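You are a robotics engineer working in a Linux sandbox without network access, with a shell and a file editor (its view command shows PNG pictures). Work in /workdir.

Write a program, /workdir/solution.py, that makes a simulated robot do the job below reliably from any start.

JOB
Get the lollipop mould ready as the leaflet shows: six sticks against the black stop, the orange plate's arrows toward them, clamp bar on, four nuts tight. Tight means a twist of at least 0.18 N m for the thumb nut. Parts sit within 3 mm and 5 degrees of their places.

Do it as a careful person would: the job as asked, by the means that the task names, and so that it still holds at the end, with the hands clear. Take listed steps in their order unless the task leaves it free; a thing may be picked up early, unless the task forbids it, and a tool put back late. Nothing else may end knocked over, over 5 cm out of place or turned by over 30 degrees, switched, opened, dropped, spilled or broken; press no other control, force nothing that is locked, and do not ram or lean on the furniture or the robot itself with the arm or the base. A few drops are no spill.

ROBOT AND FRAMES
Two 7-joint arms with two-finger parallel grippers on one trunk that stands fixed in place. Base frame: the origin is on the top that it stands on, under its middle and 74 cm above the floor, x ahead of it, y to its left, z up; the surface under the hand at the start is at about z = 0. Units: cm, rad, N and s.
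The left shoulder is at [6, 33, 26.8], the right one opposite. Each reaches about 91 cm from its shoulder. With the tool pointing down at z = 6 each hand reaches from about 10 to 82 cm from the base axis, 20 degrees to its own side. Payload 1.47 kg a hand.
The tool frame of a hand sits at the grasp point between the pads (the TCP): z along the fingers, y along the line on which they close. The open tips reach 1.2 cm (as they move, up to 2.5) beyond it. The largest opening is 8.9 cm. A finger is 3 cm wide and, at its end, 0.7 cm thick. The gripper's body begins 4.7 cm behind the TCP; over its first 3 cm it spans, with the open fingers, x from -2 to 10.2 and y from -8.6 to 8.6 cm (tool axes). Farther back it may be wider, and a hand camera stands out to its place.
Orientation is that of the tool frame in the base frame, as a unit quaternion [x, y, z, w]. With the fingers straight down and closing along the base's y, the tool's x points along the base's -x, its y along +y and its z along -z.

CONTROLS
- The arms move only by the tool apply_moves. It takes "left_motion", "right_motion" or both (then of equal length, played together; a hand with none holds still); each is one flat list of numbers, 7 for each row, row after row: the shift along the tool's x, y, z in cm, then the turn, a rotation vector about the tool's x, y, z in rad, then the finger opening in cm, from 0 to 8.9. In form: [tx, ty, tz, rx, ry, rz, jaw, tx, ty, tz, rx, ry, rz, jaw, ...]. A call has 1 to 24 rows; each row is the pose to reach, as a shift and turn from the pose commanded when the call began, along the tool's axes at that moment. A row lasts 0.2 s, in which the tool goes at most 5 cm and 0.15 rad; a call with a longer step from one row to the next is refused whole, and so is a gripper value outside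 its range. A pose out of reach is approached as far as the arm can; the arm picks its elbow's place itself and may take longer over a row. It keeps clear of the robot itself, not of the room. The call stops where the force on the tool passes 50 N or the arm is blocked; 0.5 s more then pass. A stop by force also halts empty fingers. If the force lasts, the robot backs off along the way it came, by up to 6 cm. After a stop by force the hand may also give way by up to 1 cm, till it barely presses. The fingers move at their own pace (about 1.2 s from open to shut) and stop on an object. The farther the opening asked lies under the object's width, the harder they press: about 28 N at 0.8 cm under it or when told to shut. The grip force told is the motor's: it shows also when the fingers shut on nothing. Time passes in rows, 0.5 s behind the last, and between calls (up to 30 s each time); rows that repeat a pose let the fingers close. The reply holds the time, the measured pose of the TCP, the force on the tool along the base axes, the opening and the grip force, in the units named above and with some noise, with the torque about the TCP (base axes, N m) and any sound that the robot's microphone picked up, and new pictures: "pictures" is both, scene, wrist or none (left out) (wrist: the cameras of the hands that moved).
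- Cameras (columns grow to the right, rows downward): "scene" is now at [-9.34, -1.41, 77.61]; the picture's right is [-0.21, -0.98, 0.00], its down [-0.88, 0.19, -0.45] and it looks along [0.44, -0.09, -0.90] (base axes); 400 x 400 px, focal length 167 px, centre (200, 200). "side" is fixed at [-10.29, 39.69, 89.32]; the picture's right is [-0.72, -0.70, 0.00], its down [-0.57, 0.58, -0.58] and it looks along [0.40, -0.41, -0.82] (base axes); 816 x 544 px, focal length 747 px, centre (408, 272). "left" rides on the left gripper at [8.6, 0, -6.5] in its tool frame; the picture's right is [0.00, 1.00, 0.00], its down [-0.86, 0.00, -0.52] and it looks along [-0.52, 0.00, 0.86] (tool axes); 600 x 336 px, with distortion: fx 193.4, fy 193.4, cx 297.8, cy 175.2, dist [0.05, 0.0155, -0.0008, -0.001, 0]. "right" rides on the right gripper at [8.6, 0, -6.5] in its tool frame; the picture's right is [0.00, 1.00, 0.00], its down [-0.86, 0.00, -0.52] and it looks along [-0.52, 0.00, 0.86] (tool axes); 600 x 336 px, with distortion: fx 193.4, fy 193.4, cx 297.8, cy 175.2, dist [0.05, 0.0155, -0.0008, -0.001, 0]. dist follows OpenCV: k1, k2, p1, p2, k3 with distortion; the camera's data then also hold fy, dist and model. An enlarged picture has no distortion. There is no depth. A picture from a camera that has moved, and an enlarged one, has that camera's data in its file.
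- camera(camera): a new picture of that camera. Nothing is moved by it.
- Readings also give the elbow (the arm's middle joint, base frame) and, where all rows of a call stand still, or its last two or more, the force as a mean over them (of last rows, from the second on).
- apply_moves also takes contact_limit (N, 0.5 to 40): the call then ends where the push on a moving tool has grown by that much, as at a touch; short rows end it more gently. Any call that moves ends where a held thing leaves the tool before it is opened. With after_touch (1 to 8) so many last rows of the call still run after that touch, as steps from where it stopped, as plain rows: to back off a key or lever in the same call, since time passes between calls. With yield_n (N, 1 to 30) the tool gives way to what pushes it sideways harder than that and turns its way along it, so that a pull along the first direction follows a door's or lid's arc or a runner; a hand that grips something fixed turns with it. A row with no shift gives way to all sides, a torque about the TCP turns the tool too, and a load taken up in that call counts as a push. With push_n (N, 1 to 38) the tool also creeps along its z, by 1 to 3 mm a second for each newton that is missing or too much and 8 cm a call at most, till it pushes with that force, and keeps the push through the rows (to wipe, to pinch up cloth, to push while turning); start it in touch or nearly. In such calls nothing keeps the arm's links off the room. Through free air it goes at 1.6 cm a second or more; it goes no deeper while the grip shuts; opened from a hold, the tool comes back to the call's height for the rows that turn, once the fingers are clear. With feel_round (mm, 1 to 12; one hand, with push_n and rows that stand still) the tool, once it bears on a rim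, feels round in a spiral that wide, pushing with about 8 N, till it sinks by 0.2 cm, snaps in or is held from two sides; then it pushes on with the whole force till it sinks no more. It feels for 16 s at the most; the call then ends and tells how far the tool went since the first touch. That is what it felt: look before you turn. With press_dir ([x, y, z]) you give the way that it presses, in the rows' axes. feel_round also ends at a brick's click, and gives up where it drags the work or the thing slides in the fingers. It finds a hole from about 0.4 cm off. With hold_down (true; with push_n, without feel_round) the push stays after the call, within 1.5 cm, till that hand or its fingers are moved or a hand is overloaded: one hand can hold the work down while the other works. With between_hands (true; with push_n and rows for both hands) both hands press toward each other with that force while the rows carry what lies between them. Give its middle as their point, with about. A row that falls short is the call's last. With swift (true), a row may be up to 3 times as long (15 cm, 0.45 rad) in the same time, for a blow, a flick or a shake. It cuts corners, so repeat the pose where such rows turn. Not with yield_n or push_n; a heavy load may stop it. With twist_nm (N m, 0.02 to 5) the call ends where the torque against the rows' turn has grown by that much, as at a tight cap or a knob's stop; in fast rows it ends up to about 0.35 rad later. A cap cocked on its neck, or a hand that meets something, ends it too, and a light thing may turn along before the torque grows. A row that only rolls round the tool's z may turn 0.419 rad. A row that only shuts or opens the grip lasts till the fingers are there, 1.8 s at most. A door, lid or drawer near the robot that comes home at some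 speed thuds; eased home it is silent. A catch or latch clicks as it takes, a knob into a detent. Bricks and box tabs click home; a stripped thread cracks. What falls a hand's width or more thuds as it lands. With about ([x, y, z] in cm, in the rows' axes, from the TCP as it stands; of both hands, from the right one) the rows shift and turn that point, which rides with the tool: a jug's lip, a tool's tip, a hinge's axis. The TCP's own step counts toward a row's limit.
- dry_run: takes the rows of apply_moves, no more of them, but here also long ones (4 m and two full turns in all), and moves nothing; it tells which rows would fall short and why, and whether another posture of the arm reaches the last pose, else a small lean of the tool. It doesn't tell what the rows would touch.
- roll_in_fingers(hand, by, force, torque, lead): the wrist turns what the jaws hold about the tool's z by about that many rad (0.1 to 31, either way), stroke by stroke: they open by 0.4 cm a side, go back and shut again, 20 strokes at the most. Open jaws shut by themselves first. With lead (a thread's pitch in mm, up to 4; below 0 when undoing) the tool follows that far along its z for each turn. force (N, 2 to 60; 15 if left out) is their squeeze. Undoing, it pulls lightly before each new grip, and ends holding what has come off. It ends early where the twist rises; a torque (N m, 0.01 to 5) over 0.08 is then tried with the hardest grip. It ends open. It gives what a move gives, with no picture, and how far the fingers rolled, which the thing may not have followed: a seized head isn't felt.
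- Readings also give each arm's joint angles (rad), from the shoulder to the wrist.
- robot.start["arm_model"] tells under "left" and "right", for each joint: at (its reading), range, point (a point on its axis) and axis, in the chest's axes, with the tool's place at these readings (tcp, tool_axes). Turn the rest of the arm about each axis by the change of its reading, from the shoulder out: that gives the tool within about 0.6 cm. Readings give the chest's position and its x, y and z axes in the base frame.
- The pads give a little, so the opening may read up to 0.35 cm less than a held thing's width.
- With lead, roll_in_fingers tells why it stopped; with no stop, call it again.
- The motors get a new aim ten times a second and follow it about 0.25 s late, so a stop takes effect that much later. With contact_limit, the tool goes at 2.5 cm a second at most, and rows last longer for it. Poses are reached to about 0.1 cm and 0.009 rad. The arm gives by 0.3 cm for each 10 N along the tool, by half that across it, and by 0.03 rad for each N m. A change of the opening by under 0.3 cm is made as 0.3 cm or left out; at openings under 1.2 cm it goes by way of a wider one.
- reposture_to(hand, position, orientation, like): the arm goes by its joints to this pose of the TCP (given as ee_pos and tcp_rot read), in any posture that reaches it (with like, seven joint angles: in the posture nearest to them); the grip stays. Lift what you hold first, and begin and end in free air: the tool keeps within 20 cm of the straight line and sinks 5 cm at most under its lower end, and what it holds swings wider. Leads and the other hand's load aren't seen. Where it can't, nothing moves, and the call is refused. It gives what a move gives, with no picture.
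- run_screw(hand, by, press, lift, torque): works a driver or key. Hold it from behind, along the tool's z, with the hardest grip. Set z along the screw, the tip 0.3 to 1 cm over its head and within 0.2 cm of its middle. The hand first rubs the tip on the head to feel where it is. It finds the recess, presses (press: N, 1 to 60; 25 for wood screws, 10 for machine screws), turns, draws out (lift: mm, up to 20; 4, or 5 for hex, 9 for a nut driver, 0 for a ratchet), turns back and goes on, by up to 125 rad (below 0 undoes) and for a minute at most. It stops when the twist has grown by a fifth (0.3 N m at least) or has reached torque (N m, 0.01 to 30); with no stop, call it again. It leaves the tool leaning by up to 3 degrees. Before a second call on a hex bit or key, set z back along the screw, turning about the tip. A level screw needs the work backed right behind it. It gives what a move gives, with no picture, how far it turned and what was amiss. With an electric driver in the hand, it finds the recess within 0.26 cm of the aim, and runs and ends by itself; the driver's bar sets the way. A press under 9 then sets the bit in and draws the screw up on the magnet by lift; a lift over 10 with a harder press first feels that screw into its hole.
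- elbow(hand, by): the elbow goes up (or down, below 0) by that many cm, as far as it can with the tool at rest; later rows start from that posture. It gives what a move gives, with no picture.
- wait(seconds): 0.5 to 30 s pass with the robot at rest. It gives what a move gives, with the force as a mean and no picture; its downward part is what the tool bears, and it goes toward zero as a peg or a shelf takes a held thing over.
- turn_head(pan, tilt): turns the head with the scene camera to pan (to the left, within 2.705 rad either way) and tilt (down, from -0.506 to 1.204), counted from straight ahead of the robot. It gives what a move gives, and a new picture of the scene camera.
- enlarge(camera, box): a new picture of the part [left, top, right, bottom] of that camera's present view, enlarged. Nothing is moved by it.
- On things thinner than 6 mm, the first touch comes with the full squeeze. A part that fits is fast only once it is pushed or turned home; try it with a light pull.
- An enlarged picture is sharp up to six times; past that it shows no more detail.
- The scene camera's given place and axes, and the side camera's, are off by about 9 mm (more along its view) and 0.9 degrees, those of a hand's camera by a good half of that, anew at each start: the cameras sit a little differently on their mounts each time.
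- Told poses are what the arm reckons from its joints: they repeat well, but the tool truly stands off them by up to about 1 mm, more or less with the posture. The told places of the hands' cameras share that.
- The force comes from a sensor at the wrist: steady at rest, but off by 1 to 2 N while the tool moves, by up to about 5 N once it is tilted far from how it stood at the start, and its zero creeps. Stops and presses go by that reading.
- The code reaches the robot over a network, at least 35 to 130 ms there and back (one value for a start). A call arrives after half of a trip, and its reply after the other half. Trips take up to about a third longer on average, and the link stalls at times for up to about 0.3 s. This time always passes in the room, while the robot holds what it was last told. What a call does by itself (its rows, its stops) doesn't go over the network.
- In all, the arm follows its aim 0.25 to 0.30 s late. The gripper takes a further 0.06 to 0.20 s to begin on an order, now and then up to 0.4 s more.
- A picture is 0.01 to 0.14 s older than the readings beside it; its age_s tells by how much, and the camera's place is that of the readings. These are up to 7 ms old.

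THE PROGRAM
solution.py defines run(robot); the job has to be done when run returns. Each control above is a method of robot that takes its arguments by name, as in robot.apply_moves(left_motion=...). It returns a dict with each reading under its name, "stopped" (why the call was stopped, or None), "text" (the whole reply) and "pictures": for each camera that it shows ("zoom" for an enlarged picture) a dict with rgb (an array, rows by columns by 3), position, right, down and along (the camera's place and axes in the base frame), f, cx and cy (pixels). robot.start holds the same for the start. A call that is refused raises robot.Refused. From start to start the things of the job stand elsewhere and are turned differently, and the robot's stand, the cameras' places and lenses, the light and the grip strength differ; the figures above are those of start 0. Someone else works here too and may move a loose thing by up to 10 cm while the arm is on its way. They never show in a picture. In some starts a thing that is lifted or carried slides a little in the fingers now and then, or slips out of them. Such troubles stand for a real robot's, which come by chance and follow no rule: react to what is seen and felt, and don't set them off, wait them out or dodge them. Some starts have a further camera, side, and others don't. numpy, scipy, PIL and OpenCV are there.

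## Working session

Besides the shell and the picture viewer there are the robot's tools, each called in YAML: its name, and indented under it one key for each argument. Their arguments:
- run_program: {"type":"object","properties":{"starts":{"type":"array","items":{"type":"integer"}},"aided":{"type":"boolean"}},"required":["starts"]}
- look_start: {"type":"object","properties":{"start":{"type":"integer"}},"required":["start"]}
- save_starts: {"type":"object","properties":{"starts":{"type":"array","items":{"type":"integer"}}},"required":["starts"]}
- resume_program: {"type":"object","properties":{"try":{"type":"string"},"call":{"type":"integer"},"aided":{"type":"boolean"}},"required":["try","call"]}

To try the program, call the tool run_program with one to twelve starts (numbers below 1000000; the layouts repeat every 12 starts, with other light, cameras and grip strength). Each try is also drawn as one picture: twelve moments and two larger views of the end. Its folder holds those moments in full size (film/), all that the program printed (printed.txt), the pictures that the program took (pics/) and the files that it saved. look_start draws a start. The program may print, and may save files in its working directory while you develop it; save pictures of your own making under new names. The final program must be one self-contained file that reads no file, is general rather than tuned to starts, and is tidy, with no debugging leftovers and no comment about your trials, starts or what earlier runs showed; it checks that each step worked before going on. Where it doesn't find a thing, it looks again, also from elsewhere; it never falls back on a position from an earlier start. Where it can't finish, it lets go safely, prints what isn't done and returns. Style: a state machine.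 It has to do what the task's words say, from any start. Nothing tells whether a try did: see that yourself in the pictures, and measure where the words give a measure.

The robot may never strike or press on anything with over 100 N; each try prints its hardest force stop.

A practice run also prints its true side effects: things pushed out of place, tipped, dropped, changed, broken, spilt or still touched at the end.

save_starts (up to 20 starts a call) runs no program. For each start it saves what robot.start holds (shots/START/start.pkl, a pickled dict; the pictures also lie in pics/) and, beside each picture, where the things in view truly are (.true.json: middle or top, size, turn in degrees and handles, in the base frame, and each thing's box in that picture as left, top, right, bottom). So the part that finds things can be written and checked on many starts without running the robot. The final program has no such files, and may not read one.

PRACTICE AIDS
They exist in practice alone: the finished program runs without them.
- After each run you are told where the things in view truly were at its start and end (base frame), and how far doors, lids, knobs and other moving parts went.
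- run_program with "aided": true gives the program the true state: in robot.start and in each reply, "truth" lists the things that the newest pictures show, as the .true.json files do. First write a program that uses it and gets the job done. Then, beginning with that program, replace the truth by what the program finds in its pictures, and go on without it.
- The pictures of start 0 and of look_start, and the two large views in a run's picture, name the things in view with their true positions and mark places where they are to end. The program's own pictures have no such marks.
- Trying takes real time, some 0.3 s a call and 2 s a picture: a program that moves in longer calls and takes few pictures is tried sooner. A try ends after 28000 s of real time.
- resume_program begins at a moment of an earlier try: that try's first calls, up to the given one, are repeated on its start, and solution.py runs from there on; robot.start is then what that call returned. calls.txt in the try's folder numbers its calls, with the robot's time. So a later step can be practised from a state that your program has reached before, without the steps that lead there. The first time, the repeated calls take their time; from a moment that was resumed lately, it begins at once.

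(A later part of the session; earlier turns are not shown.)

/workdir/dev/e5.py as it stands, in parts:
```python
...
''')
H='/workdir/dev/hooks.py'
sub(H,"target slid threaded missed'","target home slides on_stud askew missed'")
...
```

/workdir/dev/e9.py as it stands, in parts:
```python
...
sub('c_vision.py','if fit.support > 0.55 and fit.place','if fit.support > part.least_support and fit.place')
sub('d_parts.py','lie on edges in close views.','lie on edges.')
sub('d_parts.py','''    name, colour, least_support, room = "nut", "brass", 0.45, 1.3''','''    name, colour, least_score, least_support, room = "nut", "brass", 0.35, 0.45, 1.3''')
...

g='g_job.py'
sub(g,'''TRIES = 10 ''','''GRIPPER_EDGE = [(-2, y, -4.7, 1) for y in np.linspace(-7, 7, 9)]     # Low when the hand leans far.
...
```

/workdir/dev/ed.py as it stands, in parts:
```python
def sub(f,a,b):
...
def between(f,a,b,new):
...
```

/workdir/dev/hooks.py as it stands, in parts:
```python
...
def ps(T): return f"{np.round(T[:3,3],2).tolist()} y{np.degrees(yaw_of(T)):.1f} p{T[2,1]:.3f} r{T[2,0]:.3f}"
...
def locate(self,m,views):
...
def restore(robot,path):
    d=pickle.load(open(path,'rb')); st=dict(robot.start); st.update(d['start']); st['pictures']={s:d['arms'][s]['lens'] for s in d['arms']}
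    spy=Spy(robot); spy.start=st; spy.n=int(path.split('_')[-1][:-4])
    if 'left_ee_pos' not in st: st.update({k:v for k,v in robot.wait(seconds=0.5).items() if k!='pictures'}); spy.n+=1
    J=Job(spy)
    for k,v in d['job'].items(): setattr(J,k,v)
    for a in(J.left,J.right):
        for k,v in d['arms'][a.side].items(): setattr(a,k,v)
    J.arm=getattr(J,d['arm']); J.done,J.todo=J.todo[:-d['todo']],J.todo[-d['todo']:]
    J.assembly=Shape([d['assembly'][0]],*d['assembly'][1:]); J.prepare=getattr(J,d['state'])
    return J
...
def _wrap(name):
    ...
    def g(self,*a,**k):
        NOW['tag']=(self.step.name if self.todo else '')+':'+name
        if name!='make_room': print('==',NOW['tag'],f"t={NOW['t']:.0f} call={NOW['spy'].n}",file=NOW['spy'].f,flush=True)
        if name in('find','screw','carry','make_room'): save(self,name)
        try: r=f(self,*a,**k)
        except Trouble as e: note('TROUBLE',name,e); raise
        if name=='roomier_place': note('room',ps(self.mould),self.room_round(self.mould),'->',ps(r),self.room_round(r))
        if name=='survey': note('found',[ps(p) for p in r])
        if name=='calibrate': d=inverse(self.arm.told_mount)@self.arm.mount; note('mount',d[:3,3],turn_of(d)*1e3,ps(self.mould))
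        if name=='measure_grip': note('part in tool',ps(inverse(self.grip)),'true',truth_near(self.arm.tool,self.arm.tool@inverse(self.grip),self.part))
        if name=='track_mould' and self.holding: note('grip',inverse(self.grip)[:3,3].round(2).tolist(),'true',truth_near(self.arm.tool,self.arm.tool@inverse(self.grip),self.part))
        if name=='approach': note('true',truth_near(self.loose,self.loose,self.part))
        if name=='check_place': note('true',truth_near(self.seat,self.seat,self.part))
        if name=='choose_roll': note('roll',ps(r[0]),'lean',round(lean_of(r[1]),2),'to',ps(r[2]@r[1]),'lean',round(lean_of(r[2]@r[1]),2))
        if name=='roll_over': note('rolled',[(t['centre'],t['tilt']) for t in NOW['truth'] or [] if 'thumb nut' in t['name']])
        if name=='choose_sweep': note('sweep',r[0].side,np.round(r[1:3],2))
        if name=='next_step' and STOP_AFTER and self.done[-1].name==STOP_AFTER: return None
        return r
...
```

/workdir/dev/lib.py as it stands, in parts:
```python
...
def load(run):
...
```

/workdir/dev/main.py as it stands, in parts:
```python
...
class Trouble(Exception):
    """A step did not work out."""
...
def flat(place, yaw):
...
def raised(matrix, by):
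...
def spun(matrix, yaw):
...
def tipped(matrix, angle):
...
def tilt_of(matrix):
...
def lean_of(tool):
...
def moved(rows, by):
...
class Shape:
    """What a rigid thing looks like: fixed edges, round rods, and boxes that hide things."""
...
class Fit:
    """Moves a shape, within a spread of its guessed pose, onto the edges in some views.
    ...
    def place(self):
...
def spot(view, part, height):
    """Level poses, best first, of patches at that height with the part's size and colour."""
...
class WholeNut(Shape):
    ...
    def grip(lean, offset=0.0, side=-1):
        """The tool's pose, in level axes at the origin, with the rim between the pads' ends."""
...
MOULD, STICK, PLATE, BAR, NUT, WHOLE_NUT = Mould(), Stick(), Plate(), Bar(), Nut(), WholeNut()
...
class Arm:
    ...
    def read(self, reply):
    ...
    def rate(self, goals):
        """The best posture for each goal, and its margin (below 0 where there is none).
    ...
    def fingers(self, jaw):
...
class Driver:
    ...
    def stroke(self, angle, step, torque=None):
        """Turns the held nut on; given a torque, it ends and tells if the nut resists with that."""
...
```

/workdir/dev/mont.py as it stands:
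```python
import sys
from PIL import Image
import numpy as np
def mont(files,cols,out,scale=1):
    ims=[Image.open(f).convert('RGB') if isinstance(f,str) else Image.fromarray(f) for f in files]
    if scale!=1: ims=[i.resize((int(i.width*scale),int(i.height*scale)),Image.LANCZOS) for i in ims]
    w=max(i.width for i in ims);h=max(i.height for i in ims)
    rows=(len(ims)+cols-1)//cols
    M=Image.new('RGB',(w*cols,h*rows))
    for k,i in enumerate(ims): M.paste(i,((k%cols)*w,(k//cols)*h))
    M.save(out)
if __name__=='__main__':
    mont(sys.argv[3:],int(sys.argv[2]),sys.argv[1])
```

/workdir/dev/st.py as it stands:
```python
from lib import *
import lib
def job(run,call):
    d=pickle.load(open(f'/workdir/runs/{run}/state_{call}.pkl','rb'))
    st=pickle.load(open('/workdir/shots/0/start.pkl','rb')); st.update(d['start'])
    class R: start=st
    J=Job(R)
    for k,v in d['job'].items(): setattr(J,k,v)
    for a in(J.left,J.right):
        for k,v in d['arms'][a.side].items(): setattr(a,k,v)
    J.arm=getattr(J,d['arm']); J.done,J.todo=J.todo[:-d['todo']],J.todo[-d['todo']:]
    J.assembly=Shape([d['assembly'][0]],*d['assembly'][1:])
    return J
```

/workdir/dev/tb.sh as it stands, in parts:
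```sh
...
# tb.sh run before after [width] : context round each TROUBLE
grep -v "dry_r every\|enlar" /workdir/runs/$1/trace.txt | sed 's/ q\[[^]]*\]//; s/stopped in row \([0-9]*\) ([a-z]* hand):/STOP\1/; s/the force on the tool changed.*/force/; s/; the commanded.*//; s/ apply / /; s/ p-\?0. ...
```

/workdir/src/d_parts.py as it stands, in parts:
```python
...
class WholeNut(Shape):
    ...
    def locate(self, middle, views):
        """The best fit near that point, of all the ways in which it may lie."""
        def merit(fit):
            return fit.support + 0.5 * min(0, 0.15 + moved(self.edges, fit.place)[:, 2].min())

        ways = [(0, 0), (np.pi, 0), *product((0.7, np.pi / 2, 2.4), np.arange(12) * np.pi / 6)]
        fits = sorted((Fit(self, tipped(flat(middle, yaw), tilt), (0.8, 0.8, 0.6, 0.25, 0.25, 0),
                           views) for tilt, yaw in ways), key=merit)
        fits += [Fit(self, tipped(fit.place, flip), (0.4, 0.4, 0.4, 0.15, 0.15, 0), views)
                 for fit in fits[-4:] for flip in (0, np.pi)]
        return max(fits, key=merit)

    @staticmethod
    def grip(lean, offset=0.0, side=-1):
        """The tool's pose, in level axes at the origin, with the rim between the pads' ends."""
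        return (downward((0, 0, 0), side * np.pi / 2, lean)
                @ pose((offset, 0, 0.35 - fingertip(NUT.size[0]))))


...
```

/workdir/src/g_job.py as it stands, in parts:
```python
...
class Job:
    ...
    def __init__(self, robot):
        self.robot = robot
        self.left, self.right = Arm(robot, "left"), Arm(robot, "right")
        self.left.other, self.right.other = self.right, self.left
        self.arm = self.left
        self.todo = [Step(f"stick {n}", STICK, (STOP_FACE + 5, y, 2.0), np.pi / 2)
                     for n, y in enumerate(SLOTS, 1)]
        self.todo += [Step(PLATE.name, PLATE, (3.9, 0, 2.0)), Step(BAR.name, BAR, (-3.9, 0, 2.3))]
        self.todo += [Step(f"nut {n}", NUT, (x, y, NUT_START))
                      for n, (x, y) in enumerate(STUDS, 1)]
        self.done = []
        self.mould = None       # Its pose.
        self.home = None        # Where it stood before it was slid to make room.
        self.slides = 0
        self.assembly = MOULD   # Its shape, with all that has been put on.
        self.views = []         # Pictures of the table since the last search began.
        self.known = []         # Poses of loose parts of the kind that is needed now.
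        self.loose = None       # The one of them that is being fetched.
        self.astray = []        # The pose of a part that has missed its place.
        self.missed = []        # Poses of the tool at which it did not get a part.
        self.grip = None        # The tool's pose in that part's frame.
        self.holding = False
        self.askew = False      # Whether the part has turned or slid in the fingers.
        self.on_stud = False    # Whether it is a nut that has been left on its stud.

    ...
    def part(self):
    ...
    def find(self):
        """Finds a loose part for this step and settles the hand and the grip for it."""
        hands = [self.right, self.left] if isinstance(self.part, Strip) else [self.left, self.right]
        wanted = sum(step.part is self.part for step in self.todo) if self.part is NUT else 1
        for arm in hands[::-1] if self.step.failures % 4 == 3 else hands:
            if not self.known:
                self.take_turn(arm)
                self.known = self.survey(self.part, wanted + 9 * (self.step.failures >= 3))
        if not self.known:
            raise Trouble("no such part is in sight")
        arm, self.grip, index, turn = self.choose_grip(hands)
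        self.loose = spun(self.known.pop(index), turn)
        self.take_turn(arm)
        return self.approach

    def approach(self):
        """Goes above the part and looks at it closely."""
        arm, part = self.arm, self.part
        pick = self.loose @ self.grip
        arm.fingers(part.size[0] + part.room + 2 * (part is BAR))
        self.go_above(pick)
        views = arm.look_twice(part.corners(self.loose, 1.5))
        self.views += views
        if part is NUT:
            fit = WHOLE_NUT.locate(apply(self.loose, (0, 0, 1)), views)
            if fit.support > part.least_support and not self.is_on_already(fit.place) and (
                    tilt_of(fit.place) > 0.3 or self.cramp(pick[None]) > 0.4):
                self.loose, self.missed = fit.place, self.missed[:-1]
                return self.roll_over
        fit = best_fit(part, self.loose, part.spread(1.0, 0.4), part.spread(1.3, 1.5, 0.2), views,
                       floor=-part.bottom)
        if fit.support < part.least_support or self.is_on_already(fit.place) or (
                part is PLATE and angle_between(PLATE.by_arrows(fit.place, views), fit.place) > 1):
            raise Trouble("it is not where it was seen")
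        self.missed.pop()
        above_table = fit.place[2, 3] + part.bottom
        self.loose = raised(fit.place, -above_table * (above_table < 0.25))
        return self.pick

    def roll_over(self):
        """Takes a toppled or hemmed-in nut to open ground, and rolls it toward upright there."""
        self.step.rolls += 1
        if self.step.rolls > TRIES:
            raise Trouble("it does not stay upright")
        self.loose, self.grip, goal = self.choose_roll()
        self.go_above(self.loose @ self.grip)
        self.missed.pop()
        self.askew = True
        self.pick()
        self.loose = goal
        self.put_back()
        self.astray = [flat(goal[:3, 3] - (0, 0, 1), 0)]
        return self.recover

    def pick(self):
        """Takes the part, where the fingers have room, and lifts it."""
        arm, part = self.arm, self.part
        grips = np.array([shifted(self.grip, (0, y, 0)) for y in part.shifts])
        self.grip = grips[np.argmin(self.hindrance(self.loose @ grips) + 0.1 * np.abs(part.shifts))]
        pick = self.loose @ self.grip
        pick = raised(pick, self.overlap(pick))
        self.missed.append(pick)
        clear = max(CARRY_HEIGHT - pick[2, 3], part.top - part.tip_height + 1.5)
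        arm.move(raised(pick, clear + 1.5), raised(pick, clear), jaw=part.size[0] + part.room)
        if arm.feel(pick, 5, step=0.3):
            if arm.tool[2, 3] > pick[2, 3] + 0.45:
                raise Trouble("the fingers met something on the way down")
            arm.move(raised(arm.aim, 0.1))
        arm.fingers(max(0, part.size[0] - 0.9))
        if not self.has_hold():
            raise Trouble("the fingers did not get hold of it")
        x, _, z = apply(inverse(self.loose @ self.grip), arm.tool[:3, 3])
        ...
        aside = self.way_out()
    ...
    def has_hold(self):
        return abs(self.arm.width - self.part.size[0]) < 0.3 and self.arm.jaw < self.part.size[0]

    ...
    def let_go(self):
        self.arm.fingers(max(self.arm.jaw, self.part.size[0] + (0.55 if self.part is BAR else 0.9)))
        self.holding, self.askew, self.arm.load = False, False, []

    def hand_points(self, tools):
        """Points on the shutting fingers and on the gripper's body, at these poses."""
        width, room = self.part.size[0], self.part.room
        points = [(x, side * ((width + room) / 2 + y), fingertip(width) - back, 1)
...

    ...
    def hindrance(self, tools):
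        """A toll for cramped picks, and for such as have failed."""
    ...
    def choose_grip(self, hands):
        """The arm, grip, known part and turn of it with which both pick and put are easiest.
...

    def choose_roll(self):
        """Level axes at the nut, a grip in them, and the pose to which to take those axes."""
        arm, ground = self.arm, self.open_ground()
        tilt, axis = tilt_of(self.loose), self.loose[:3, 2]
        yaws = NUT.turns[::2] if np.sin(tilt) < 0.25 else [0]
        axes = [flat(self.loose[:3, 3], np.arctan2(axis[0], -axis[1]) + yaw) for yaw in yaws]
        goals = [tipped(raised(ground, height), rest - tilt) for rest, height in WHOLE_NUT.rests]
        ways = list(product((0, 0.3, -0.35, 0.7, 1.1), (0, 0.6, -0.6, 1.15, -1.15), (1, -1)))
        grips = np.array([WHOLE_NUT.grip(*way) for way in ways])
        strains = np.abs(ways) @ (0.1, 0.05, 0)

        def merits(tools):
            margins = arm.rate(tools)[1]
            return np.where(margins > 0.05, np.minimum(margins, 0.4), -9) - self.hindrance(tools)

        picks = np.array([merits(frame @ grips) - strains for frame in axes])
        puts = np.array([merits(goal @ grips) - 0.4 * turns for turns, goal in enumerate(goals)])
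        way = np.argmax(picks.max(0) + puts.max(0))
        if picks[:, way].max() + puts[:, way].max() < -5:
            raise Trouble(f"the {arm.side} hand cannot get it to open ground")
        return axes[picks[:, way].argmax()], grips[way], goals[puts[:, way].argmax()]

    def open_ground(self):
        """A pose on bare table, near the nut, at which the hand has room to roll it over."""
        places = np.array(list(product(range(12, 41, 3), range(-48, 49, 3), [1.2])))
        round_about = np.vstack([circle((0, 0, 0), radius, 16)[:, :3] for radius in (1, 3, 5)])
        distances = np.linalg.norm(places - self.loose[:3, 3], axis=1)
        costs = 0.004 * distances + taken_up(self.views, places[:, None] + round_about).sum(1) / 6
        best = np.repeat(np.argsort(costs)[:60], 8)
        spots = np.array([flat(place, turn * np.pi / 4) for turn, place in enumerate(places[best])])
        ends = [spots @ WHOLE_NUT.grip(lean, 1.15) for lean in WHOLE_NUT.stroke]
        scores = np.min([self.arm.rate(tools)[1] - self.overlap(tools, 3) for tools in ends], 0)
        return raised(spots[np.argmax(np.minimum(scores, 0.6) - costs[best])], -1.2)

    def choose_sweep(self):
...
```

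resume_program:
  try: "026_start0"
  call: 164
  aided: true

```text
start 0: the program ran to its end; ended at 801 s after 435 calls; force stops 0; side effects: lp stick5 is still touched; picture: runs/027_start0/film.png
truly, at the start (base frame, cm): lollipop mould base middle [18.7, -8.5, 2.0], turned -91.0 degrees; lollipop stick middle [32.4, 24.1, 1.9], turned -80.0 degrees; lollipop stick middle [33.0, 20.5, 1.9], turned -80.0 degrees; lollipop stick middle [33.7, 17.0, 1.9], turned -80.0 degrees; lollipop stick middle [34.3, 13.5, 1.9], turned -80.0 degrees; lollipop stick middle [34.9, 9.9, 1.9], turned -80.0 degrees; lollipop stick middle [35.6, 6.4, 1.9], turned -80.0 degrees; mould top plate middle [31.6, -43.6, 1.9], turned -114.0 degrees; clamp bar middle [24.3, -40.3, 1.8], turned -114.0 degrees; thumb nut middle [30.4, 30.5, 0.8], turned -100.0 degrees; thumb nut middle [16.9, 14.9, 0.8], turned -102.0 degrees; thumb nut middle [19.2, 9.8, 0.8], turned -81.0 degrees; thumb nut middle [35.3, -2.0, 0.8], turned -116.0 degrees; mould leaflet middle [52.0, -7.2, 13.3], turned -90.0 degrees; stick rest middle [34.0, 15.2, 1.1], turned -80.0 degrees; cocoa butter tub middle [63.5, 23.5, 4.8], turned -90.0 degrees
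truly, at the end (base frame, cm): lollipop mould base middle [18.7, -8.5, 2.0], turned -91.0 degrees; lollipop stick middle [32.4, 24.1, 1.9], turned -80.0 degrees; lollipop stick middle [33.0, 20.5, 1.9], turned -80.0 degrees; lollipop stick middle [33.7, 17.0, 1.9], turned -80.0 degrees; lollipop stick middle [34.3, 13.5, 1.9], turned -80.0 degrees; lollipop stick middle [35.0, 9.9, 1.9], turned -80.0 degrees; lollipop stick middle [35.6, 6.4, 1.9], turned -80.0 degrees; mould top plate middle [31.6, -43.6, 1.9], turned -114.0 degrees; clamp bar middle [24.3, -40.3, 1.8], turned -114.0 degrees; thumb nut middle [38.9, 41.5, 0.8], turned 27.0 degrees; thumb nut middle [18.0, 14.9, 0.8], turned 118.0 degrees; thumb nut middle [30.1, 7.7, 1.3], turned 12.0 degrees; thumb nut middle [36.1, -6.4, 0.8], turned 121.0 degrees; stick rest middle [34.0, 15.2, 1.1], turned -80.0 degrees; mould leaflet middle [53.5, -7.9, 13.3], turned -91.0 degrees; milk powder tub middle [63.5, -62.0, 4.8], turned -90.0 degrees
trouble it is not where it was seen
upright [18.0, 14.9, 0.8] 0 rolls 1 t 323.3
trouble the fingers met something on the way down
trouble it is not where it was seen
upright [38.9, 41.5, 0.8] 0 rolls 2 t 509.4
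upright [36.1, -6.4, 0.8] 0 rolls 1 t 602.0
trouble the fingers met something on the way down
trouble the fingers met something on the way down
trouble the fingers met something on the way down
trouble the fingers met something on the way down
trouble the fingers met something on the way down
```

```bash
cd /workdir; grep -n "#\|STOP\|stopped\|REFUSED" runs/027_start0/trace.txt | grep -v "found" | sed 's/ q\[[^]]*\]//; s/stopped in row \([0-9]*\) ([a-z]* hand):/STOP\1/; s/the force on the tool changed.*/force/; s/; the commanded.*//; s/ apply / /; s/ p-\?0.000 r-\?0.000//; s/ T\[[^]]*\]//' | cut -c1-190 | head -70; cd dev; python3 - <<'E'
from lib import *
V=load('027_start0'); last=None
for v in V:
    c=[t['centre'] for t in v.d['truth'] if 'leaflet' in t['name']]
    if c and c!=last: print(v.index,v.d['t'],c); last=c
E
```

```text
31:   # lies [8, 9] sup 0.37 [41.42 -4.09  1.49] tilt 131 true [([41.6, -4.0, 1.3], 90)]
32:   # fit nut [8, 9] sup 0.35 [40.98, -4.13, 0.48] y-90.2 p-0.244 r0.029 d [0.2, -2.1, -2.8, 0.0, -0.0, 0.0]
33:   # TROUBLE approach it is not where it was seen
65:   # lies [18, 19] sup 0.81 [23.93 18.21  1.2 ] tilt 37 true [([24.1, 18.3, 1.0], 37)]
66:   # true ([0.23, -0.36, -0.87], -90.0)
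69:   # roll [23.93, 18.21, 1.2] y-72.9 lean -0.0 to [17.6, 14.6, 3.24] y-135.0 p-0.000 r0.499 lean 0.52
85:250 312.7 L15 [17.63,14.51,3.17] y-134.9 l0.52 w2.52 g23.8 F[0.8,-0.2,0.0] STOP15 force
87:   # rolled [([43.1, 35.1, 0.8], 180), ([18.0, 14.9, 0.8], 0), ([30.1, 7.7, 1.3], 90), ([41.6, -4.0, 1.3], 90)]
98:   # lies [20, 21] sup 0.83 [17.98 14.89  1.02] tilt 0 true [([18.0, 14.9, 0.8], 0)]
99:   # fit nut [20, 21] sup 1.00 [17.98, 14.89, 0.02] y0.0 d [-0.2, -1.1, -0.3, 0.0, 0.0, 0.0]
100:   # true ([0.02, 0.01, 0.05], 118.0)
131:   # lies [30, 31] sup 0.80 [30.02  7.89  1.25] tilt 90 true [([30.1, 7.7, 1.3], 90)]
132:   # true ([-0.04, -0.7, -0.2], 12.0)
135:   # roll [30.02, 7.89, 1.25] y-168.2 lean -0.35 to [33.0, -1.32, 2.56] y90.0 p-0.000 r0.894 lean 1.11
141:301 381.0 L19 [29.78,9.19,4.88] y-78.2 l-0.35 w3.76 g0.1 F[-0.2,0.1,2.3] STOP15 force
142:   # TROUBLE pick the fingers met something on the way down
143:   # TROUBLE roll_over the fingers met something on the way down
176:   # lies [40, 41] sup 0.72 [43.07 34.97  0.46] tilt 179 true [([43.1, 35.1, 0.8], 180)]
177:   # true ([0.03, -0.14, 0.41], -49.0)
180:   # roll [43.07, 34.97, 0.46] y-44.5 lean -0.0 to [39.0, 41.08, 2.18] y90.0 p-0.000 r0.991 lean 1.44
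196:352 458.3 L17 [39.02,41.1,4.4] y90.2 l1.44 w2.6 g26.1 F[-1.8,0.0,3.8] STOP11 force
198:   # rolled [([38.9, 41.5, 0.8], 0), ([18.0, 14.9, 0.8], 0), ([30.1, 7.7, 1.3], 90), ([41.6, -4.0, 1.3], 90)]
209:   # lies [42, 43] sup 0.20 [39.56 39.33  1.28] tilt 89 true []
210:   # fit nut [42, 43] sup 0.06 [38.17, 39.22, -0.01] y105.0 d [4.3, 7.4, -3.1, 0.0, 0.0, 0.0]
211:   # TROUBLE approach it is not where it was seen
243:   # lies [52, 53] sup 0.80 [38.86 41.46  0.91] tilt 1 true [([38.9, 41.5, 0.8], 0)]
244:   # fit nut [52, 53] sup 0.98 [38.87, 41.46, -0.08] y105.0 d [0.0, 0.5, -0.5, 0.0, -0.0, 0.0]
245:   # true ([0.03, -0.04, 0.05], 27.0)
276:   # lies [62, 63] sup 0.72 [41.35 -4.13  1.14] tilt 88 true [([41.6, -4.0, 1.3], 90)]
277:   # true ([-0.14, -0.58, -0.26], -93.0)
280:   # roll [41.35, -4.13, 1.14] y-92.3 lean -0.35 to [36.0, -7.61, 2.64] y-90.0 p-0.000 r0.873 lean 1.06
297:449 591.4 L16 [36.01,-7.66,2.63] y-89.9 l1.06 w2.6 g26.5 F[1.4,-0.3,0.9] STOP16 force
299:   # rolled [([38.9, 41.5, 0.8], 0), ([18.0, 14.9, 0.8], 0), ([30.1, 7.7, 1.3], 90), ([36.1, -6.4, 0.8], 0)]
310:   # lies [64, 65] sup 0.78 [36.  -6.4  0.9] tilt 1 true [([36.1, -6.4, 0.8], 0)]
311:   # fit nut [64, 65] sup 0.94 [36.01, -6.4, -0.1] y45.0 d [-2.8, -2.9, -1.5, 0.0, 0.0, 0.0]
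312:   # true ([0.07, -0.06, 0.05], 121.0)
334:   # lies [70, 71] sup 0.79 [30.01  7.9   1.19] tilt 90 true [([30.1, 7.7, 1.3], 90)]
335:   # true ([-0.05, -0.64, -0.21], 12.0)
338:   # roll [30.01, 7.9, 1.19] y-168.3 lean -0.0 to [33.0, -11.76, 3.47] y-90.0 p0.000 r-0.111 lean -0.11
344:487 644.7 L18 [30.0,7.9,4.61] y-78.0 l0.00 w3.8 g0.1 F[0.3,0.4,1.5] STOP16 force
345:   # TROUBLE pick the fingers met something on the way down
346:   # TROUBLE roll_over the fingers met something on the way down
369:   # lies [76, 77] sup 0.78 [30.01  7.85  1.28] tilt 90 true [([30.1, 7.7, 1.3], 90)]
370:   # true ([-0.06, -0.73, -0.17], 12.0)
373:   # roll [30.01, 7.85, 1.28] y-168.1 lean -0.0 to [33.0, -11.75, 3.47] y90.0 p0.000 r0.117 lean 0.12
379:515 684.0 L18 [30.03,7.75,4.61] y101.8 l0.00 w3.84 g0.0 F[-0.3,-0.1,0.3] STOP16 force
380:   # TROUBLE pick the fingers met something on the way down
381:   # TROUBLE roll_over the fingers met something on the way down
404:   # lies [82, 83] sup 0.84 [30.06  7.89  1.32] tilt 90 true [([30.1, 7.7, 1.3], 90)]
405:   # true ([-0.0, -0.77, -0.19], 12.0)
408:   # roll [30.06, 7.89, 1.32] y-168.2 lean -0.35 to [27.0, 28.33, 2.57] y-90.0 p-0.000 r0.891 lean 1.1
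414:543 722.9 L19 [29.8,9.16,4.9] y-78.3 l-0.35 w3.76 g0.1 F[-0.6,-0.5,2.3] STOP15 force
415:   # TROUBLE pick the fingers met something on the way down
416:   # TROUBLE roll_over the fingers met something on the way down
439:   # lies [88, 89] sup 0.82 [30.    7.91  1.21] tilt 90 true [([30.1, 7.7, 1.3], 90)]
440:   # true ([-0.05, -0.66, -0.22], 12.0)
443:   # roll [30.0, 7.91, 1.21] y-168.0 lean -0.0 to [33.0, -12.89, 3.6] y90.0 p0.000 r0.115 lean 0.11
449:571 761.6 L18 [30.26,6.81,4.63] y101.9 l0.00 w3.84 g0.1 F[-0.1,-0.5,1.5] STOP17 force
450:   # TROUBLE pick the fingers met something on the way down
451:   # TROUBLE roll_over the fingers met something on the way down
474:   # lies [94, 95] sup 0.78 [30.05  7.88  1.28] tilt 90 true [([30.1, 7.7, 1.3], 90)]
475:   # true ([-0.01, -0.73, -0.18], 12.0)
478:   # roll [30.05, 7.88, 1.28] y-168.3 lean -0.0 to [33.0, -12.89, 3.6] y-90.0 p0.000 r-0.115 lean -0.12
484:599 800.8 L18 [30.29,6.73,4.61] y-78.2 l-0.00 w3.84 g0.0 F[-0.7,0.2,2.4] STOP17 force
485:   # TROUBLE pick the fingers met something on the way down
486:   # TROUBLE roll_over the fingers met something on the way down
8 238.2 [[53.5, -7.9, 13.3]]
```

```bash
cd /workdir/dev && grep -n "size\[0\]" ../src/g_job.py | cut -c1-140 && cat > e10.py <<'E'
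from ed import *
g='g_job.py'
between(g,'    def choose_roll(self):','    def open_ground','''    def choose_roll(self):
        """Level axes at the nut, a grip in them, its width, and where to take those axes."""
        ground, tilt, axis = self.open_ground(), tilt_of(self.loose), self.loose[:3, 2]
        axes = flat(self.loose[:3, 3], np.arctan2(axis[0], -axis[1]))
        goals = [tipped(raised(ground, height), rest - tilt) for rest, height in WHOLE_NUT.rests]
        turns = NUT.turns[::2] if np.sin(tilt) < 0.25 else [0]
        options = [self.best_roll([spun(axes, turn) for turn in turns], NUT.size[0], goals, 0)]
        if abs(np.cos(tilt)) < 0.25:    # On its rim it can also be taken by its faces.
            options.append(self.best_roll([axes @ flat((0, 0.25, 0), np.pi / 2)], NUT.top,
                                          [spun(raised(ground, axes[2, 3]), np.pi / 2)], 1))
        score, *choice = max(options, key=lambda option: option[0])
        if score < -5:
            raise Trouble(f"the {self.arm.side} hand cannot get it to open ground")
        return choice

    def best_roll(self, frames, width, goals, quarters):
        """Rates the grips in these frames; each goal leaves one more quarter turn to be made."""
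        def merits(tools):
            margins = self.arm.rate(tools)[1]
            possible = (margins > 0.05) & (tools[:, 2, 2] < -np.cos(WHOLE_NUT.stroke[0] + 0.05))
            return np.where(possible, np.minimum(margins, 0.4), -9) - self.hindrance(tools)

        self.width = width
        ways = list(product((0, 0.3, 0.7, *WHOLE_NUT.stroke), (0, 0.6, -0.6, 1.15, -1.15), (1, -1)))
        grips = np.array([WHOLE_NUT.grip(*way) for way in ways])
        picks = np.array([merits(frame @ grips) for frame in frames]) - np.abs(ways) @ (0.1, 0.05, 0)
        puts = np.array([merits(goal @ grips) - 0.4 * left
                         for left, goal in enumerate(goals, quarters)])
        scores = picks.max(0) + puts.max(0)
        way = np.argmax(scores)
        return (scores[way], frames[picks[:, way].argmax()], grips[way], width,
                goals[puts[:, way].argmax()])

''')
sub(g,'''        self.loose, self.grip, goal = self.choose_roll()
''','''        self.loose, self.grip, self.width, goal = self.choose_roll()
''')
sub(g,'''        self.holding = False
''','''        self.width = 0.0        # The part's, between the pads.
        self.holding = False
''')
sub(g,'''        arm, self.grip, index, turn = self.choose_grip(hands)
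''','''        self.width = self.part.size[0]
        arm, self.grip, index, turn = self.choose_grip(hands)
''')
s=open('/workdir/src/g_job.py').read()
s=s.replace('arm.fingers(part.size[0] + part.room + 2','arm.fingers(self.width + part.room + 2').replace('jaw=part.size[0] + part.room','jaw=self.width + part.room').replace('max(0, part.size[0] - 0.9)','max(0, self.width - 0.9)')
s=s.replace('abs(self.arm.width - self.part.size[0]) < 0.3 and self.arm.jaw < self.part.size[0]','abs(self.arm.width - self.width) < 0.3 and self.arm.jaw < self.width').replace('max(self.arm.jaw, self.part.size[0] + (0.55','max(self.arm.jaw, self.width + (0.55').replace('width, room = self.part.size[0], self.part.room','width, room = self.width, self.part.room')
open('/workdir/src/g_job.py','w').write(s)
sub('/workdir/dev/hooks.py',"'to',ps(r[2]@r[1]),'lean',round(lean_of(r[2]@r[1]),2))","'w',r[2],'to',ps(r[3]@r[1]),'lean',round(lean_of(r[3]@r[1]),2))")
sub('/workdir/dev/hooks.py',"J.assembly=Shape(","J.width=J.part.size[0]; J.assembly=Shape(")
sub('/workdir/dev/st.py',"J.assembly=Shape(","J.width=J.part.size[0]; J.assembly=Shape(")
E
python3 e10.py; awk 'length>100' ../src/*.py
cat > z7.py <<'E'
from z3 import *
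V=load('027_start0')
X=[(t,c) for s,t,w,c in D if t['tilt']!=180]+[(dict(centre=[41.6,-4,1.3],tilt=90),V[8:10])]
rng=np.random.default_rng(int(sys.argv[1])); 
for rep in range(2):
  o=[]
  for t,c in X:
    m=np.array(t['centre'])+rng.normal(0,.45,3); f=WHOLE_NUT.locate(m,c); s=f"{t['tilt']}>{np.degrees(tilt_of(f.place)):.0f} {f.support:.2f}"
    if f.support<.6: f=WHOLE_NUT.locate(f.place[:3,3],c); s+=f" again>{np.degrees(tilt_of(f.place)):.0f} {f.support:.2f}"
    o.append(s)
  print(' | '.join(o))
E
python3 z7.py 1 > /tmp/a & python3 z7.py 2; wait; cat /tmp/a
```

```text
141:        arm.fingers(part.size[0] + part.room + 2 * (part is BAR))
185:        arm.move(raised(pick, clear + 1.5), raised(pick, clear), jaw=part.size[0] + part.room)
190:        arm.fingers(max(0, part.size[0] - 0.9))
287:        arm.fingers(NUT.size[0] + NUT.room)
368:        return abs(self.arm.width - self.part.size[0]) < 0.3 and self.arm.jaw < self.part.size[0]
375:        self.arm.fingers(max(self.arm.jaw, self.part.size[0] + (0.55 if self.part is BAR else 0.9)))
380:        width, room = self.part.size[0], self.part.room
        picks = np.array([merits(frame @ grips) for frame in frames]) - np.abs(ways) @ (0.1, 0.05, 0)
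37>37 0.83 | 90>90 0.78 | 90>90 0.75 | 129>129 0.74 | 47>46 0.71 | 90>93 0.71 | 157>157 0.75 | 90>90 0.80 | 90>73 0.39 again>109 0.38
37>37 0.83 | 90>87 0.38 again>59 0.51 | 90>90 0.75 | 129>129 0.74 | 47>45 0.73 | 90>133 0.35 again>93 0.71 | 157>59 0.51 again>157 0.75 | 90>90 0.83 | 90>73 0.42 again>72 0.37
37>37 0.83 | 90>90 0.77 | 90>90 0.75 | 129>129 0.74 | 47>46 0.71 | 90>93 0.71 | 157>157 0.75 | 90>90 0.80 | 90>90 0.81
37>37 0.83 | 90>76 0.40 again>59 0.53 | 90>90 0.75 | 129>129 0.74 | 47>46 0.72 | 90>93 0.71 | 157>157 0.75 | 90>90 0.82 | 90>112 0.35 again>108 0.37
```

```bash
cd /workdir/dev && cat > z7.py <<'E'
from z3 import *
V=load('027_start0')
X=[(t,c) for s,t,w,c in D if t['tilt']!=180]+[(dict(centre=[41.6,-4,1.3],tilt=90),V[8:10])]
rng=np.random.default_rng(int(sys.argv[1])); 
def centre(m,views):
    P=[min([p[:3,3] for p in spot(v,NUT,max(m[2],1.25))]+[m+(2,0,0)],key=lambda p:np.linalg.norm(p-m)) for v in views]
    return np.mean([p for p in P if np.linalg.norm(p-m)<1.9] or [m],0)
for rep in range(2):
  o=[]
  for t,c in X:
    m=np.array(t['centre'])+rng.normal(0,.45,3); m2=centre(m,c); f=WHOLE_NUT.locate(m2,c); s=f"{t['tilt']}>{np.degrees(tilt_of(f.place)):.0f} {f.support:.2f} e{np.linalg.norm(m2-f.place[:3,3]):.1f}"
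    o.append(s)
  print(' | '.join(o))
E
python3 z7.py 1 > /tmp/a & python3 z7.py 2; wait; cat /tmp/a
```

```text
37>37 0.83 e0.2 | 90>90 0.77 e0.5 | 90>90 0.75 e0.2 | 129>129 0.74 e0.5 | 47>46 0.72 e0.2 | 90>93 0.71 e0.4 | 157>157 0.75 e0.7 | 90>90 0.81 e0.3 | 90>109 0.38 e0.9
37>37 0.83 e0.2 | 90>90 0.77 e0.5 | 90>90 0.75 e0.2 | 129>129 0.74 e0.4 | 47>46 0.72 e0.8 | 90>93 0.71 e0.4 | 157>157 0.74 e1.0 | 90>90 0.80 e0.6 | 90>40 0.39 e0.3
37>37 0.83 e0.2 | 90>90 0.77 e0.2 | 90>90 0.75 e0.3 | 129>129 0.74 e0.7 | 47>46 0.72 e0.1 | 90>93 0.71 e0.4 | 157>157 0.75 e0.4 | 90>90 0.80 e0.6 | 90>72 0.40 e1.2
37>37 0.83 e0.2 | 90>58 0.53 e1.0 | 90>90 0.75 e0.4 | 129>129 0.74 e0.7 | 47>46 0.72 e0.1 | 90>93 0.71 e0.4 | 157>157 0.75 e0.4 | 90>90 0.80 e0.2 | 90>72 0.40 e1.2
```

```bash
cd /workdir/dev && cat > z7.py <<'E'
from z3 import *
V=load('027_start0')
X=[(t,c) for s,t,w,c in D if t['tilt']==90]+[(dict(centre=[41.6,-4,1.3],tilt=90),V[8:10])]
def locate(self,middle,views,mode):
    def merit(fit): return fit.support + 0.5 * min(0, 0.15 + moved(self.edges, fit.place)[:, 2].min())
    ways = [(0, 0), (np.pi, 0), *product((0.7, np.pi / 2, 2.4), np.arange(12) * np.pi / 6)]
    if mode==0:
        G=[tipped(flat((*middle[:2],1.25),y),t) for t,y in ways]; sp=(0.8,0.8,0.6,0.25,0.25,0)
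        fits=sorted((Fit(self,g,sp,views) for g in G),key=merit)
    else:
        r=np.random.default_rng(0); sp=(0.5,0.5,0.4,0.25,0.25,0)
        G=[tipped(flat(middle+r.uniform(-.6,.6,3),y),t) for t,y in ways*3]
        fits=sorted((Fit(self,g,sp,views) for g in G),key=merit)
    fits += [Fit(self, tipped(fit.place, flip), (0.4, 0.4, 0.4, 0.15, 0.15, 0), views) for fit in fits[-4:] for flip in (0, np.pi)]
    return max(fits, key=merit)
rng=np.random.default_rng(1); mode=int(sys.argv[1])
for rep in range(5):
  o=[]
  for t,c in X:
    m=np.array(t['centre'])+rng.normal(0,.45,3); f=locate(WHOLE_NUT,m,c,mode); o.append(f"{np.degrees(tilt_of(f.place)):.0f} {f.support:.2f}")
  print(mode,' | '.join(o))
E
python3 z7.py 1 > /tmp/a & python3 z7.py 0; wait; cat /tmp/a
```

```text
0 90 0.51 | 114 0.49 | 93 0.71 | 90 0.82 | 90 0.81
0 90 0.77 | 90 0.75 | 93 0.71 | 2 0.83 | 109 0.39
0 58 0.64 | 90 0.75 | 111 0.38 | 90 0.80 | 131 0.35
0 90 0.51 | 90 0.75 | 93 0.71 | 90 0.80 | 89 0.38
0 90 0.77 | 90 0.75 | 93 0.71 | 90 0.81 | 28 0.34
1 90 0.77 | 90 0.75 | 93 0.71 | 90 0.82 | 90 0.81
1 90 0.78 | 90 0.75 | 57 0.43 | 2 0.83 | 90 0.81
1 58 0.58 | 90 0.75 | 93 0.71 | 90 0.79 | 90 0.82
1 90 0.78 | 90 0.75 | 93 0.71 | 90 0.80 | 74 0.42
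1 90 0.77 | 90 0.75 | 93 0.71 | 90 0.83 | 90 0.81
```

```bash
cd /workdir/dev && cat > e11.py <<'E'
from ed import *
between('d_parts.py','''        fits = sorted((Fit(self, tipped(flat(middle''','''    @staticmethod
    def grip(lean''','''        fits, chance = [], np.random.default_rng(0)
        for scatter in (0, 0.6, 0.6, 0.6):
            fits += [Fit(self, tipped(flat(chance.normal(middle, scatter / 2), yaw), tilt),
                         (0.6, 0.6, 0.5, 0.25, 0.25, 0), views) for tilt, yaw in ways]
            fits += [Fit(self, tipped(fit.place, flip), (0.4, 0.4, 0.4, 0.15, 0.15, 0), views)
                     for fit in sorted(fits, key=merit)[-4:] for flip in (0, np.pi)]
            if max(map(merit, fits)) > 0.65:
                break
        return max(fits, key=merit)

''')
sub('d_parts.py','for scatter in (0, 0.6, 0.6, 0.6)','for scatter in (0, 0.35, 0.35, 0.35)')
sub('d_parts.py','scatter / 2','scatter')
g='g_job.py'
sub(g,'''            if fit.support > part.least_support and not self''','''            if fit.support > 0.55 and not self''')
sub(g,'''        picks = np.array([merits(frame @ grips) for frame in frames]) - np.abs(ways) @ (0.1, 0.05, 0)
''','''        picks = np.array([merits(frame @ grips) for frame in frames])
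''')
sub(g,'''        scores = picks.max(0) + puts.max(0)
''','''        scores = picks.max(0) + puts.max(0) - np.abs(ways) @ (0.1, 0.05, 0)
''')
E
python3 e11.py; cd ..; dev/mk.sh t_x
```

```text
1842 dev/main.py
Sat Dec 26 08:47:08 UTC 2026
```

resume_program:
  try: "026_start0"
  call: 164
  aided: true

```text
start 0: the program ran to its end; ended at 816 s after 405 calls; force stops 0; side effects: none; picture: runs/028_start0/film.png
truly, at the start (base frame, cm): lollipop mould base middle [18.7, -8.5, 2.0], turned -91.0 degrees; lollipop stick middle [32.4, 24.1, 1.9], turned -80.0 degrees; lollipop stick middle [33.0, 20.5, 1.9], turned -80.0 degrees; lollipop stick middle [33.7, 17.0, 1.9], turned -80.0 degrees; lollipop stick middle [34.3, 13.5, 1.9], turned -80.0 degrees; lollipop stick middle [34.9, 9.9, 1.9], turned -80.0 degrees; lollipop stick middle [35.6, 6.4, 1.9], turned -80.0 degrees; mould top plate middle [31.6, -43.6, 1.9], turned -114.0 degrees; clamp bar middle [24.3, -40.3, 1.8], turned -114.0 degrees; thumb nut middle [30.4, 30.5, 0.8], turned -100.0 degrees; thumb nut middle [16.9, 14.9, 0.8], turned -102.0 degrees; thumb nut middle [19.2, 9.8, 0.8], turned -81.0 degrees; thumb nut middle [35.3, -2.0, 0.8], turned -116.0 degrees; mould leaflet middle [52.0, -7.2, 13.3], turned -90.0 degrees; stick rest middle [34.0, 15.2, 1.1], turned -80.0 degrees; cocoa butter tub middle [63.5, 23.5, 4.8], turned -90.0 degrees
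truly, at the end (base frame, cm): lollipop mould base middle [18.7, -8.5, 2.0], turned -91.0 degrees; lollipop stick middle [32.4, 24.1, 1.9], turned -80.0 degrees; lollipop stick middle [33.0, 20.5, 1.9], turned -80.0 degrees; lollipop stick middle [33.7, 17.0, 1.9], turned -80.0 degrees; lollipop stick middle [34.3, 13.5, 1.9], turned -80.0 degrees; lollipop stick middle [35.0, 9.9, 1.9], turned -80.0 degrees; lollipop stick middle [35.6, 6.4, 1.9], turned -80.0 degrees; mould top plate middle [31.6, -43.6, 1.9], turned -114.0 degrees; clamp bar middle [24.3, -40.3, 1.8], turned -114.0 degrees; thumb nut middle [38.9, 39.0, 0.8], turned -131.0 degrees; thumb nut middle [18.1, 15.1, 0.8], turned 119.0 degrees; thumb nut middle [36.0, -9.0, 0.8], turned -134.0 degrees; thumb nut middle [30.0, 30.0, 0.8], turned -46.0 degrees; stick rest middle [34.0, 15.2, 1.1], turned -80.0 degrees; milk powder tub middle [63.5, -62.0, 4.8], turned -90.0 degrees; plate rest middle [27.9, -42.0, 0.7], turned -114.0 degrees
upright [18.1, 15.1, 0.8] 0 rolls 1 t 294.4
trouble it is not where it was seen
upright [38.9, 39.0, 0.8] 0 rolls 2 t 467.3
trouble it is not where it was seen
upright [36.0, -9.0, 0.8] 0 rolls 2 t 647.4
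trouble it is not where it was seen
upright [30.0, 30.0, 0.8] 0 rolls 2 t 816.3
```

resume_program:
  try: "026_start3"
  call: 185
  aided: true

```text
start 3: the program ran to its end; ended at 813 s after 342 calls; force stops 0; side effects: none; picture: runs/029_start3/film.png
truly, at the start (base frame, cm): lollipop mould base middle [14.6, -11.2, 2.0], turned -92.0 degrees; lollipop stick middle [33.9, 24.5, 1.9], turned -98.0 degrees; lollipop stick middle [33.4, 21.0, 1.9], turned -98.0 degrees; lollipop stick middle [32.8, 17.4, 1.9], turned -98.0 degrees; lollipop stick middle [32.3, 13.8, 1.9], turned -98.0 degrees; lollipop stick middle [31.8, 10.3, 1.9], turned -98.0 degrees; lollipop stick middle [31.3, 6.7, 1.9], turned -98.0 degrees; mould top plate middle [31.3, -45.2, 1.9], turned -82.0 degrees; clamp bar middle [23.3, -46.3, 1.8], turned -82.0 degrees; thumb nut middle [22.8, 28.1, 0.8], turned -113.0 degrees; thumb nut middle [6.0, 11.8, 0.8], turned -51.0 degrees; thumb nut middle [14.7, 9.2, 0.8], turned -101.0 degrees; thumb nut middle [21.6, 9.3, 0.8], turned -98.0 degrees; mould leaflet middle [50.2, -9.6, 13.3], turned -90.0 degrees; sprinkles tub middle [58.5, 42.0, 4.8], turned -90.0 degrees; cocoa butter tub middle [58.5, 23.5, 4.8], turned -90.0 degrees
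truly, at the end (base frame, cm): lollipop mould base middle [14.6, -11.2, 2.0], turned -92.0 degrees; lollipop stick middle [33.9, 24.5, 1.9], turned -98.0 degrees; lollipop stick middle [33.4, 21.0, 1.9], turned -98.0 degrees; lollipop stick middle [32.9, 17.4, 1.9], turned -98.0 degrees; lollipop stick middle [32.3, 13.8, 1.9], turned -98.0 degrees; lollipop stick middle [31.9, 10.2, 1.9], turned -98.0 degrees; lollipop stick middle [31.3, 6.7, 1.9], turned -98.0 degrees; mould top plate middle [31.3, -45.2, 1.9], turned -82.0 degrees; clamp bar middle [23.3, -46.3, 1.8], turned -82.0 degrees; thumb nut middle [24.0, 23.9, 0.8], turned -15.0 degrees; thumb nut middle [15.1, 12.0, 0.8], turned 162.0 degrees; thumb nut middle [30.1, -2.9, 0.8], turned -75.0 degrees; thumb nut middle [27.2, -12.0, 0.8], turned 150.0 degrees; stick rest middle [32.6, 15.6, 1.1], turned -98.0 degrees; milk powder tub middle [58.5, -62.0, 4.8], turned -90.0 degrees; plate rest middle [27.3, -45.7, 0.7], turned -82.0 degrees
trouble the fingers met something on the way down
upright [27.2, -12.0, 0.8] 0 rolls 4 t 441.4
upright [30.1, -2.9, 0.8] 0 rolls 2 t 550.9
trouble the left hand was stopped on its way
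upright [15.1, 12.0, 0.8] 0 rolls 3 t 701.9
upright [24.0, 23.9, 0.8] 0 rolls 2 t 812.8
```

resume_program:
  try: "026_start7"
  call: 185
  aided: true

```text
start 7: the program ran to its end; ended at 720 s after 286 calls; force stops 0; side effects: none; picture: runs/030_start7/film.png
truly, at the start (base frame, cm): lollipop mould base middle [25.3, -9.9, 2.0], turned -83.0 degrees; lollipop stick middle [37.6, 29.6, 1.9], turned -82.0 degrees; lollipop stick middle [38.1, 26.1, 1.9], turned -82.0 degrees; lollipop stick middle [38.6, 22.5, 1.9], turned -82.0 degrees; lollipop stick middle [39.1, 18.9, 1.9], turned -82.0 degrees; lollipop stick middle [39.6, 15.4, 1.9], turned -82.0 degrees; lollipop stick middle [40.2, 11.8, 1.9], turned -82.0 degrees; mould top plate middle [28.8, -45.7, 1.9], turned -66.0 degrees; clamp bar middle [21.5, -49.0, 1.8], turned -66.0 degrees; thumb nut middle [21.1, 32.1, 0.8], turned -63.0 degrees; thumb nut middle [23.3, 23.8, 0.8], turned -66.0 degrees; thumb nut middle [20.3, 14.7, 0.8], turned -99.0 degrees; thumb nut middle [22.0, 9.7, 0.8], turned -69.0 degrees; mould leaflet middle [61.9, -10.2, 13.3], turned -93.0 degrees; stick rest middle [38.9, 20.7, 1.1], turned -82.0 degrees; sprinkles tub middle [68.5, 42.0, 4.8], turned -90.0 degrees
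truly, at the end (base frame, cm): lollipop mould base middle [25.3, -9.9, 2.0], turned -83.0 degrees; lollipop stick middle [37.6, 29.6, 1.9], turned -82.0 degrees; lollipop stick middle [38.1, 26.1, 1.9], turned -82.0 degrees; lollipop stick middle [38.6, 22.5, 1.9], turned -82.0 degrees; lollipop stick middle [39.1, 18.9, 1.9], turned -82.0 degrees; lollipop stick middle [39.6, 15.4, 1.9], turned -82.0 degrees; lollipop stick middle [40.2, 11.8, 1.9], turned -82.0 degrees; mould top plate middle [28.8, -45.7, 1.9], turned -66.0 degrees; clamp bar middle [21.5, -49.0, 1.8], turned -66.0 degrees; thumb nut middle [24.1, 44.9, 0.8], turned -59.0 degrees; thumb nut middle [17.9, 15.0, 0.8], turned -30.0 degrees; thumb nut middle [27.4, 18.1, 0.8], turned 49.0 degrees; thumb nut middle [12.1, 12.1, 0.8], turned 165.0 degrees; stick rest middle [38.9, 20.7, 1.1], turned -82.0 degrees; plate rest middle [25.2, -47.4, 0.7], turned -66.0 degrees; milk powder tub middle [68.5, -62.0, 4.8], turned -90.0 degrees
trouble the fingers met something on the way down
upright [27.4, 18.1, 0.8] 0 rolls 3 t 385.7
upright [24.1, 44.9, 0.8] 0 rolls 2 t 505.2
upright [17.9, 15.0, 0.8] 0 rolls 2 t 617.7
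upright [12.1, 12.1, 0.8] 0 rolls 2 t 719.8
```

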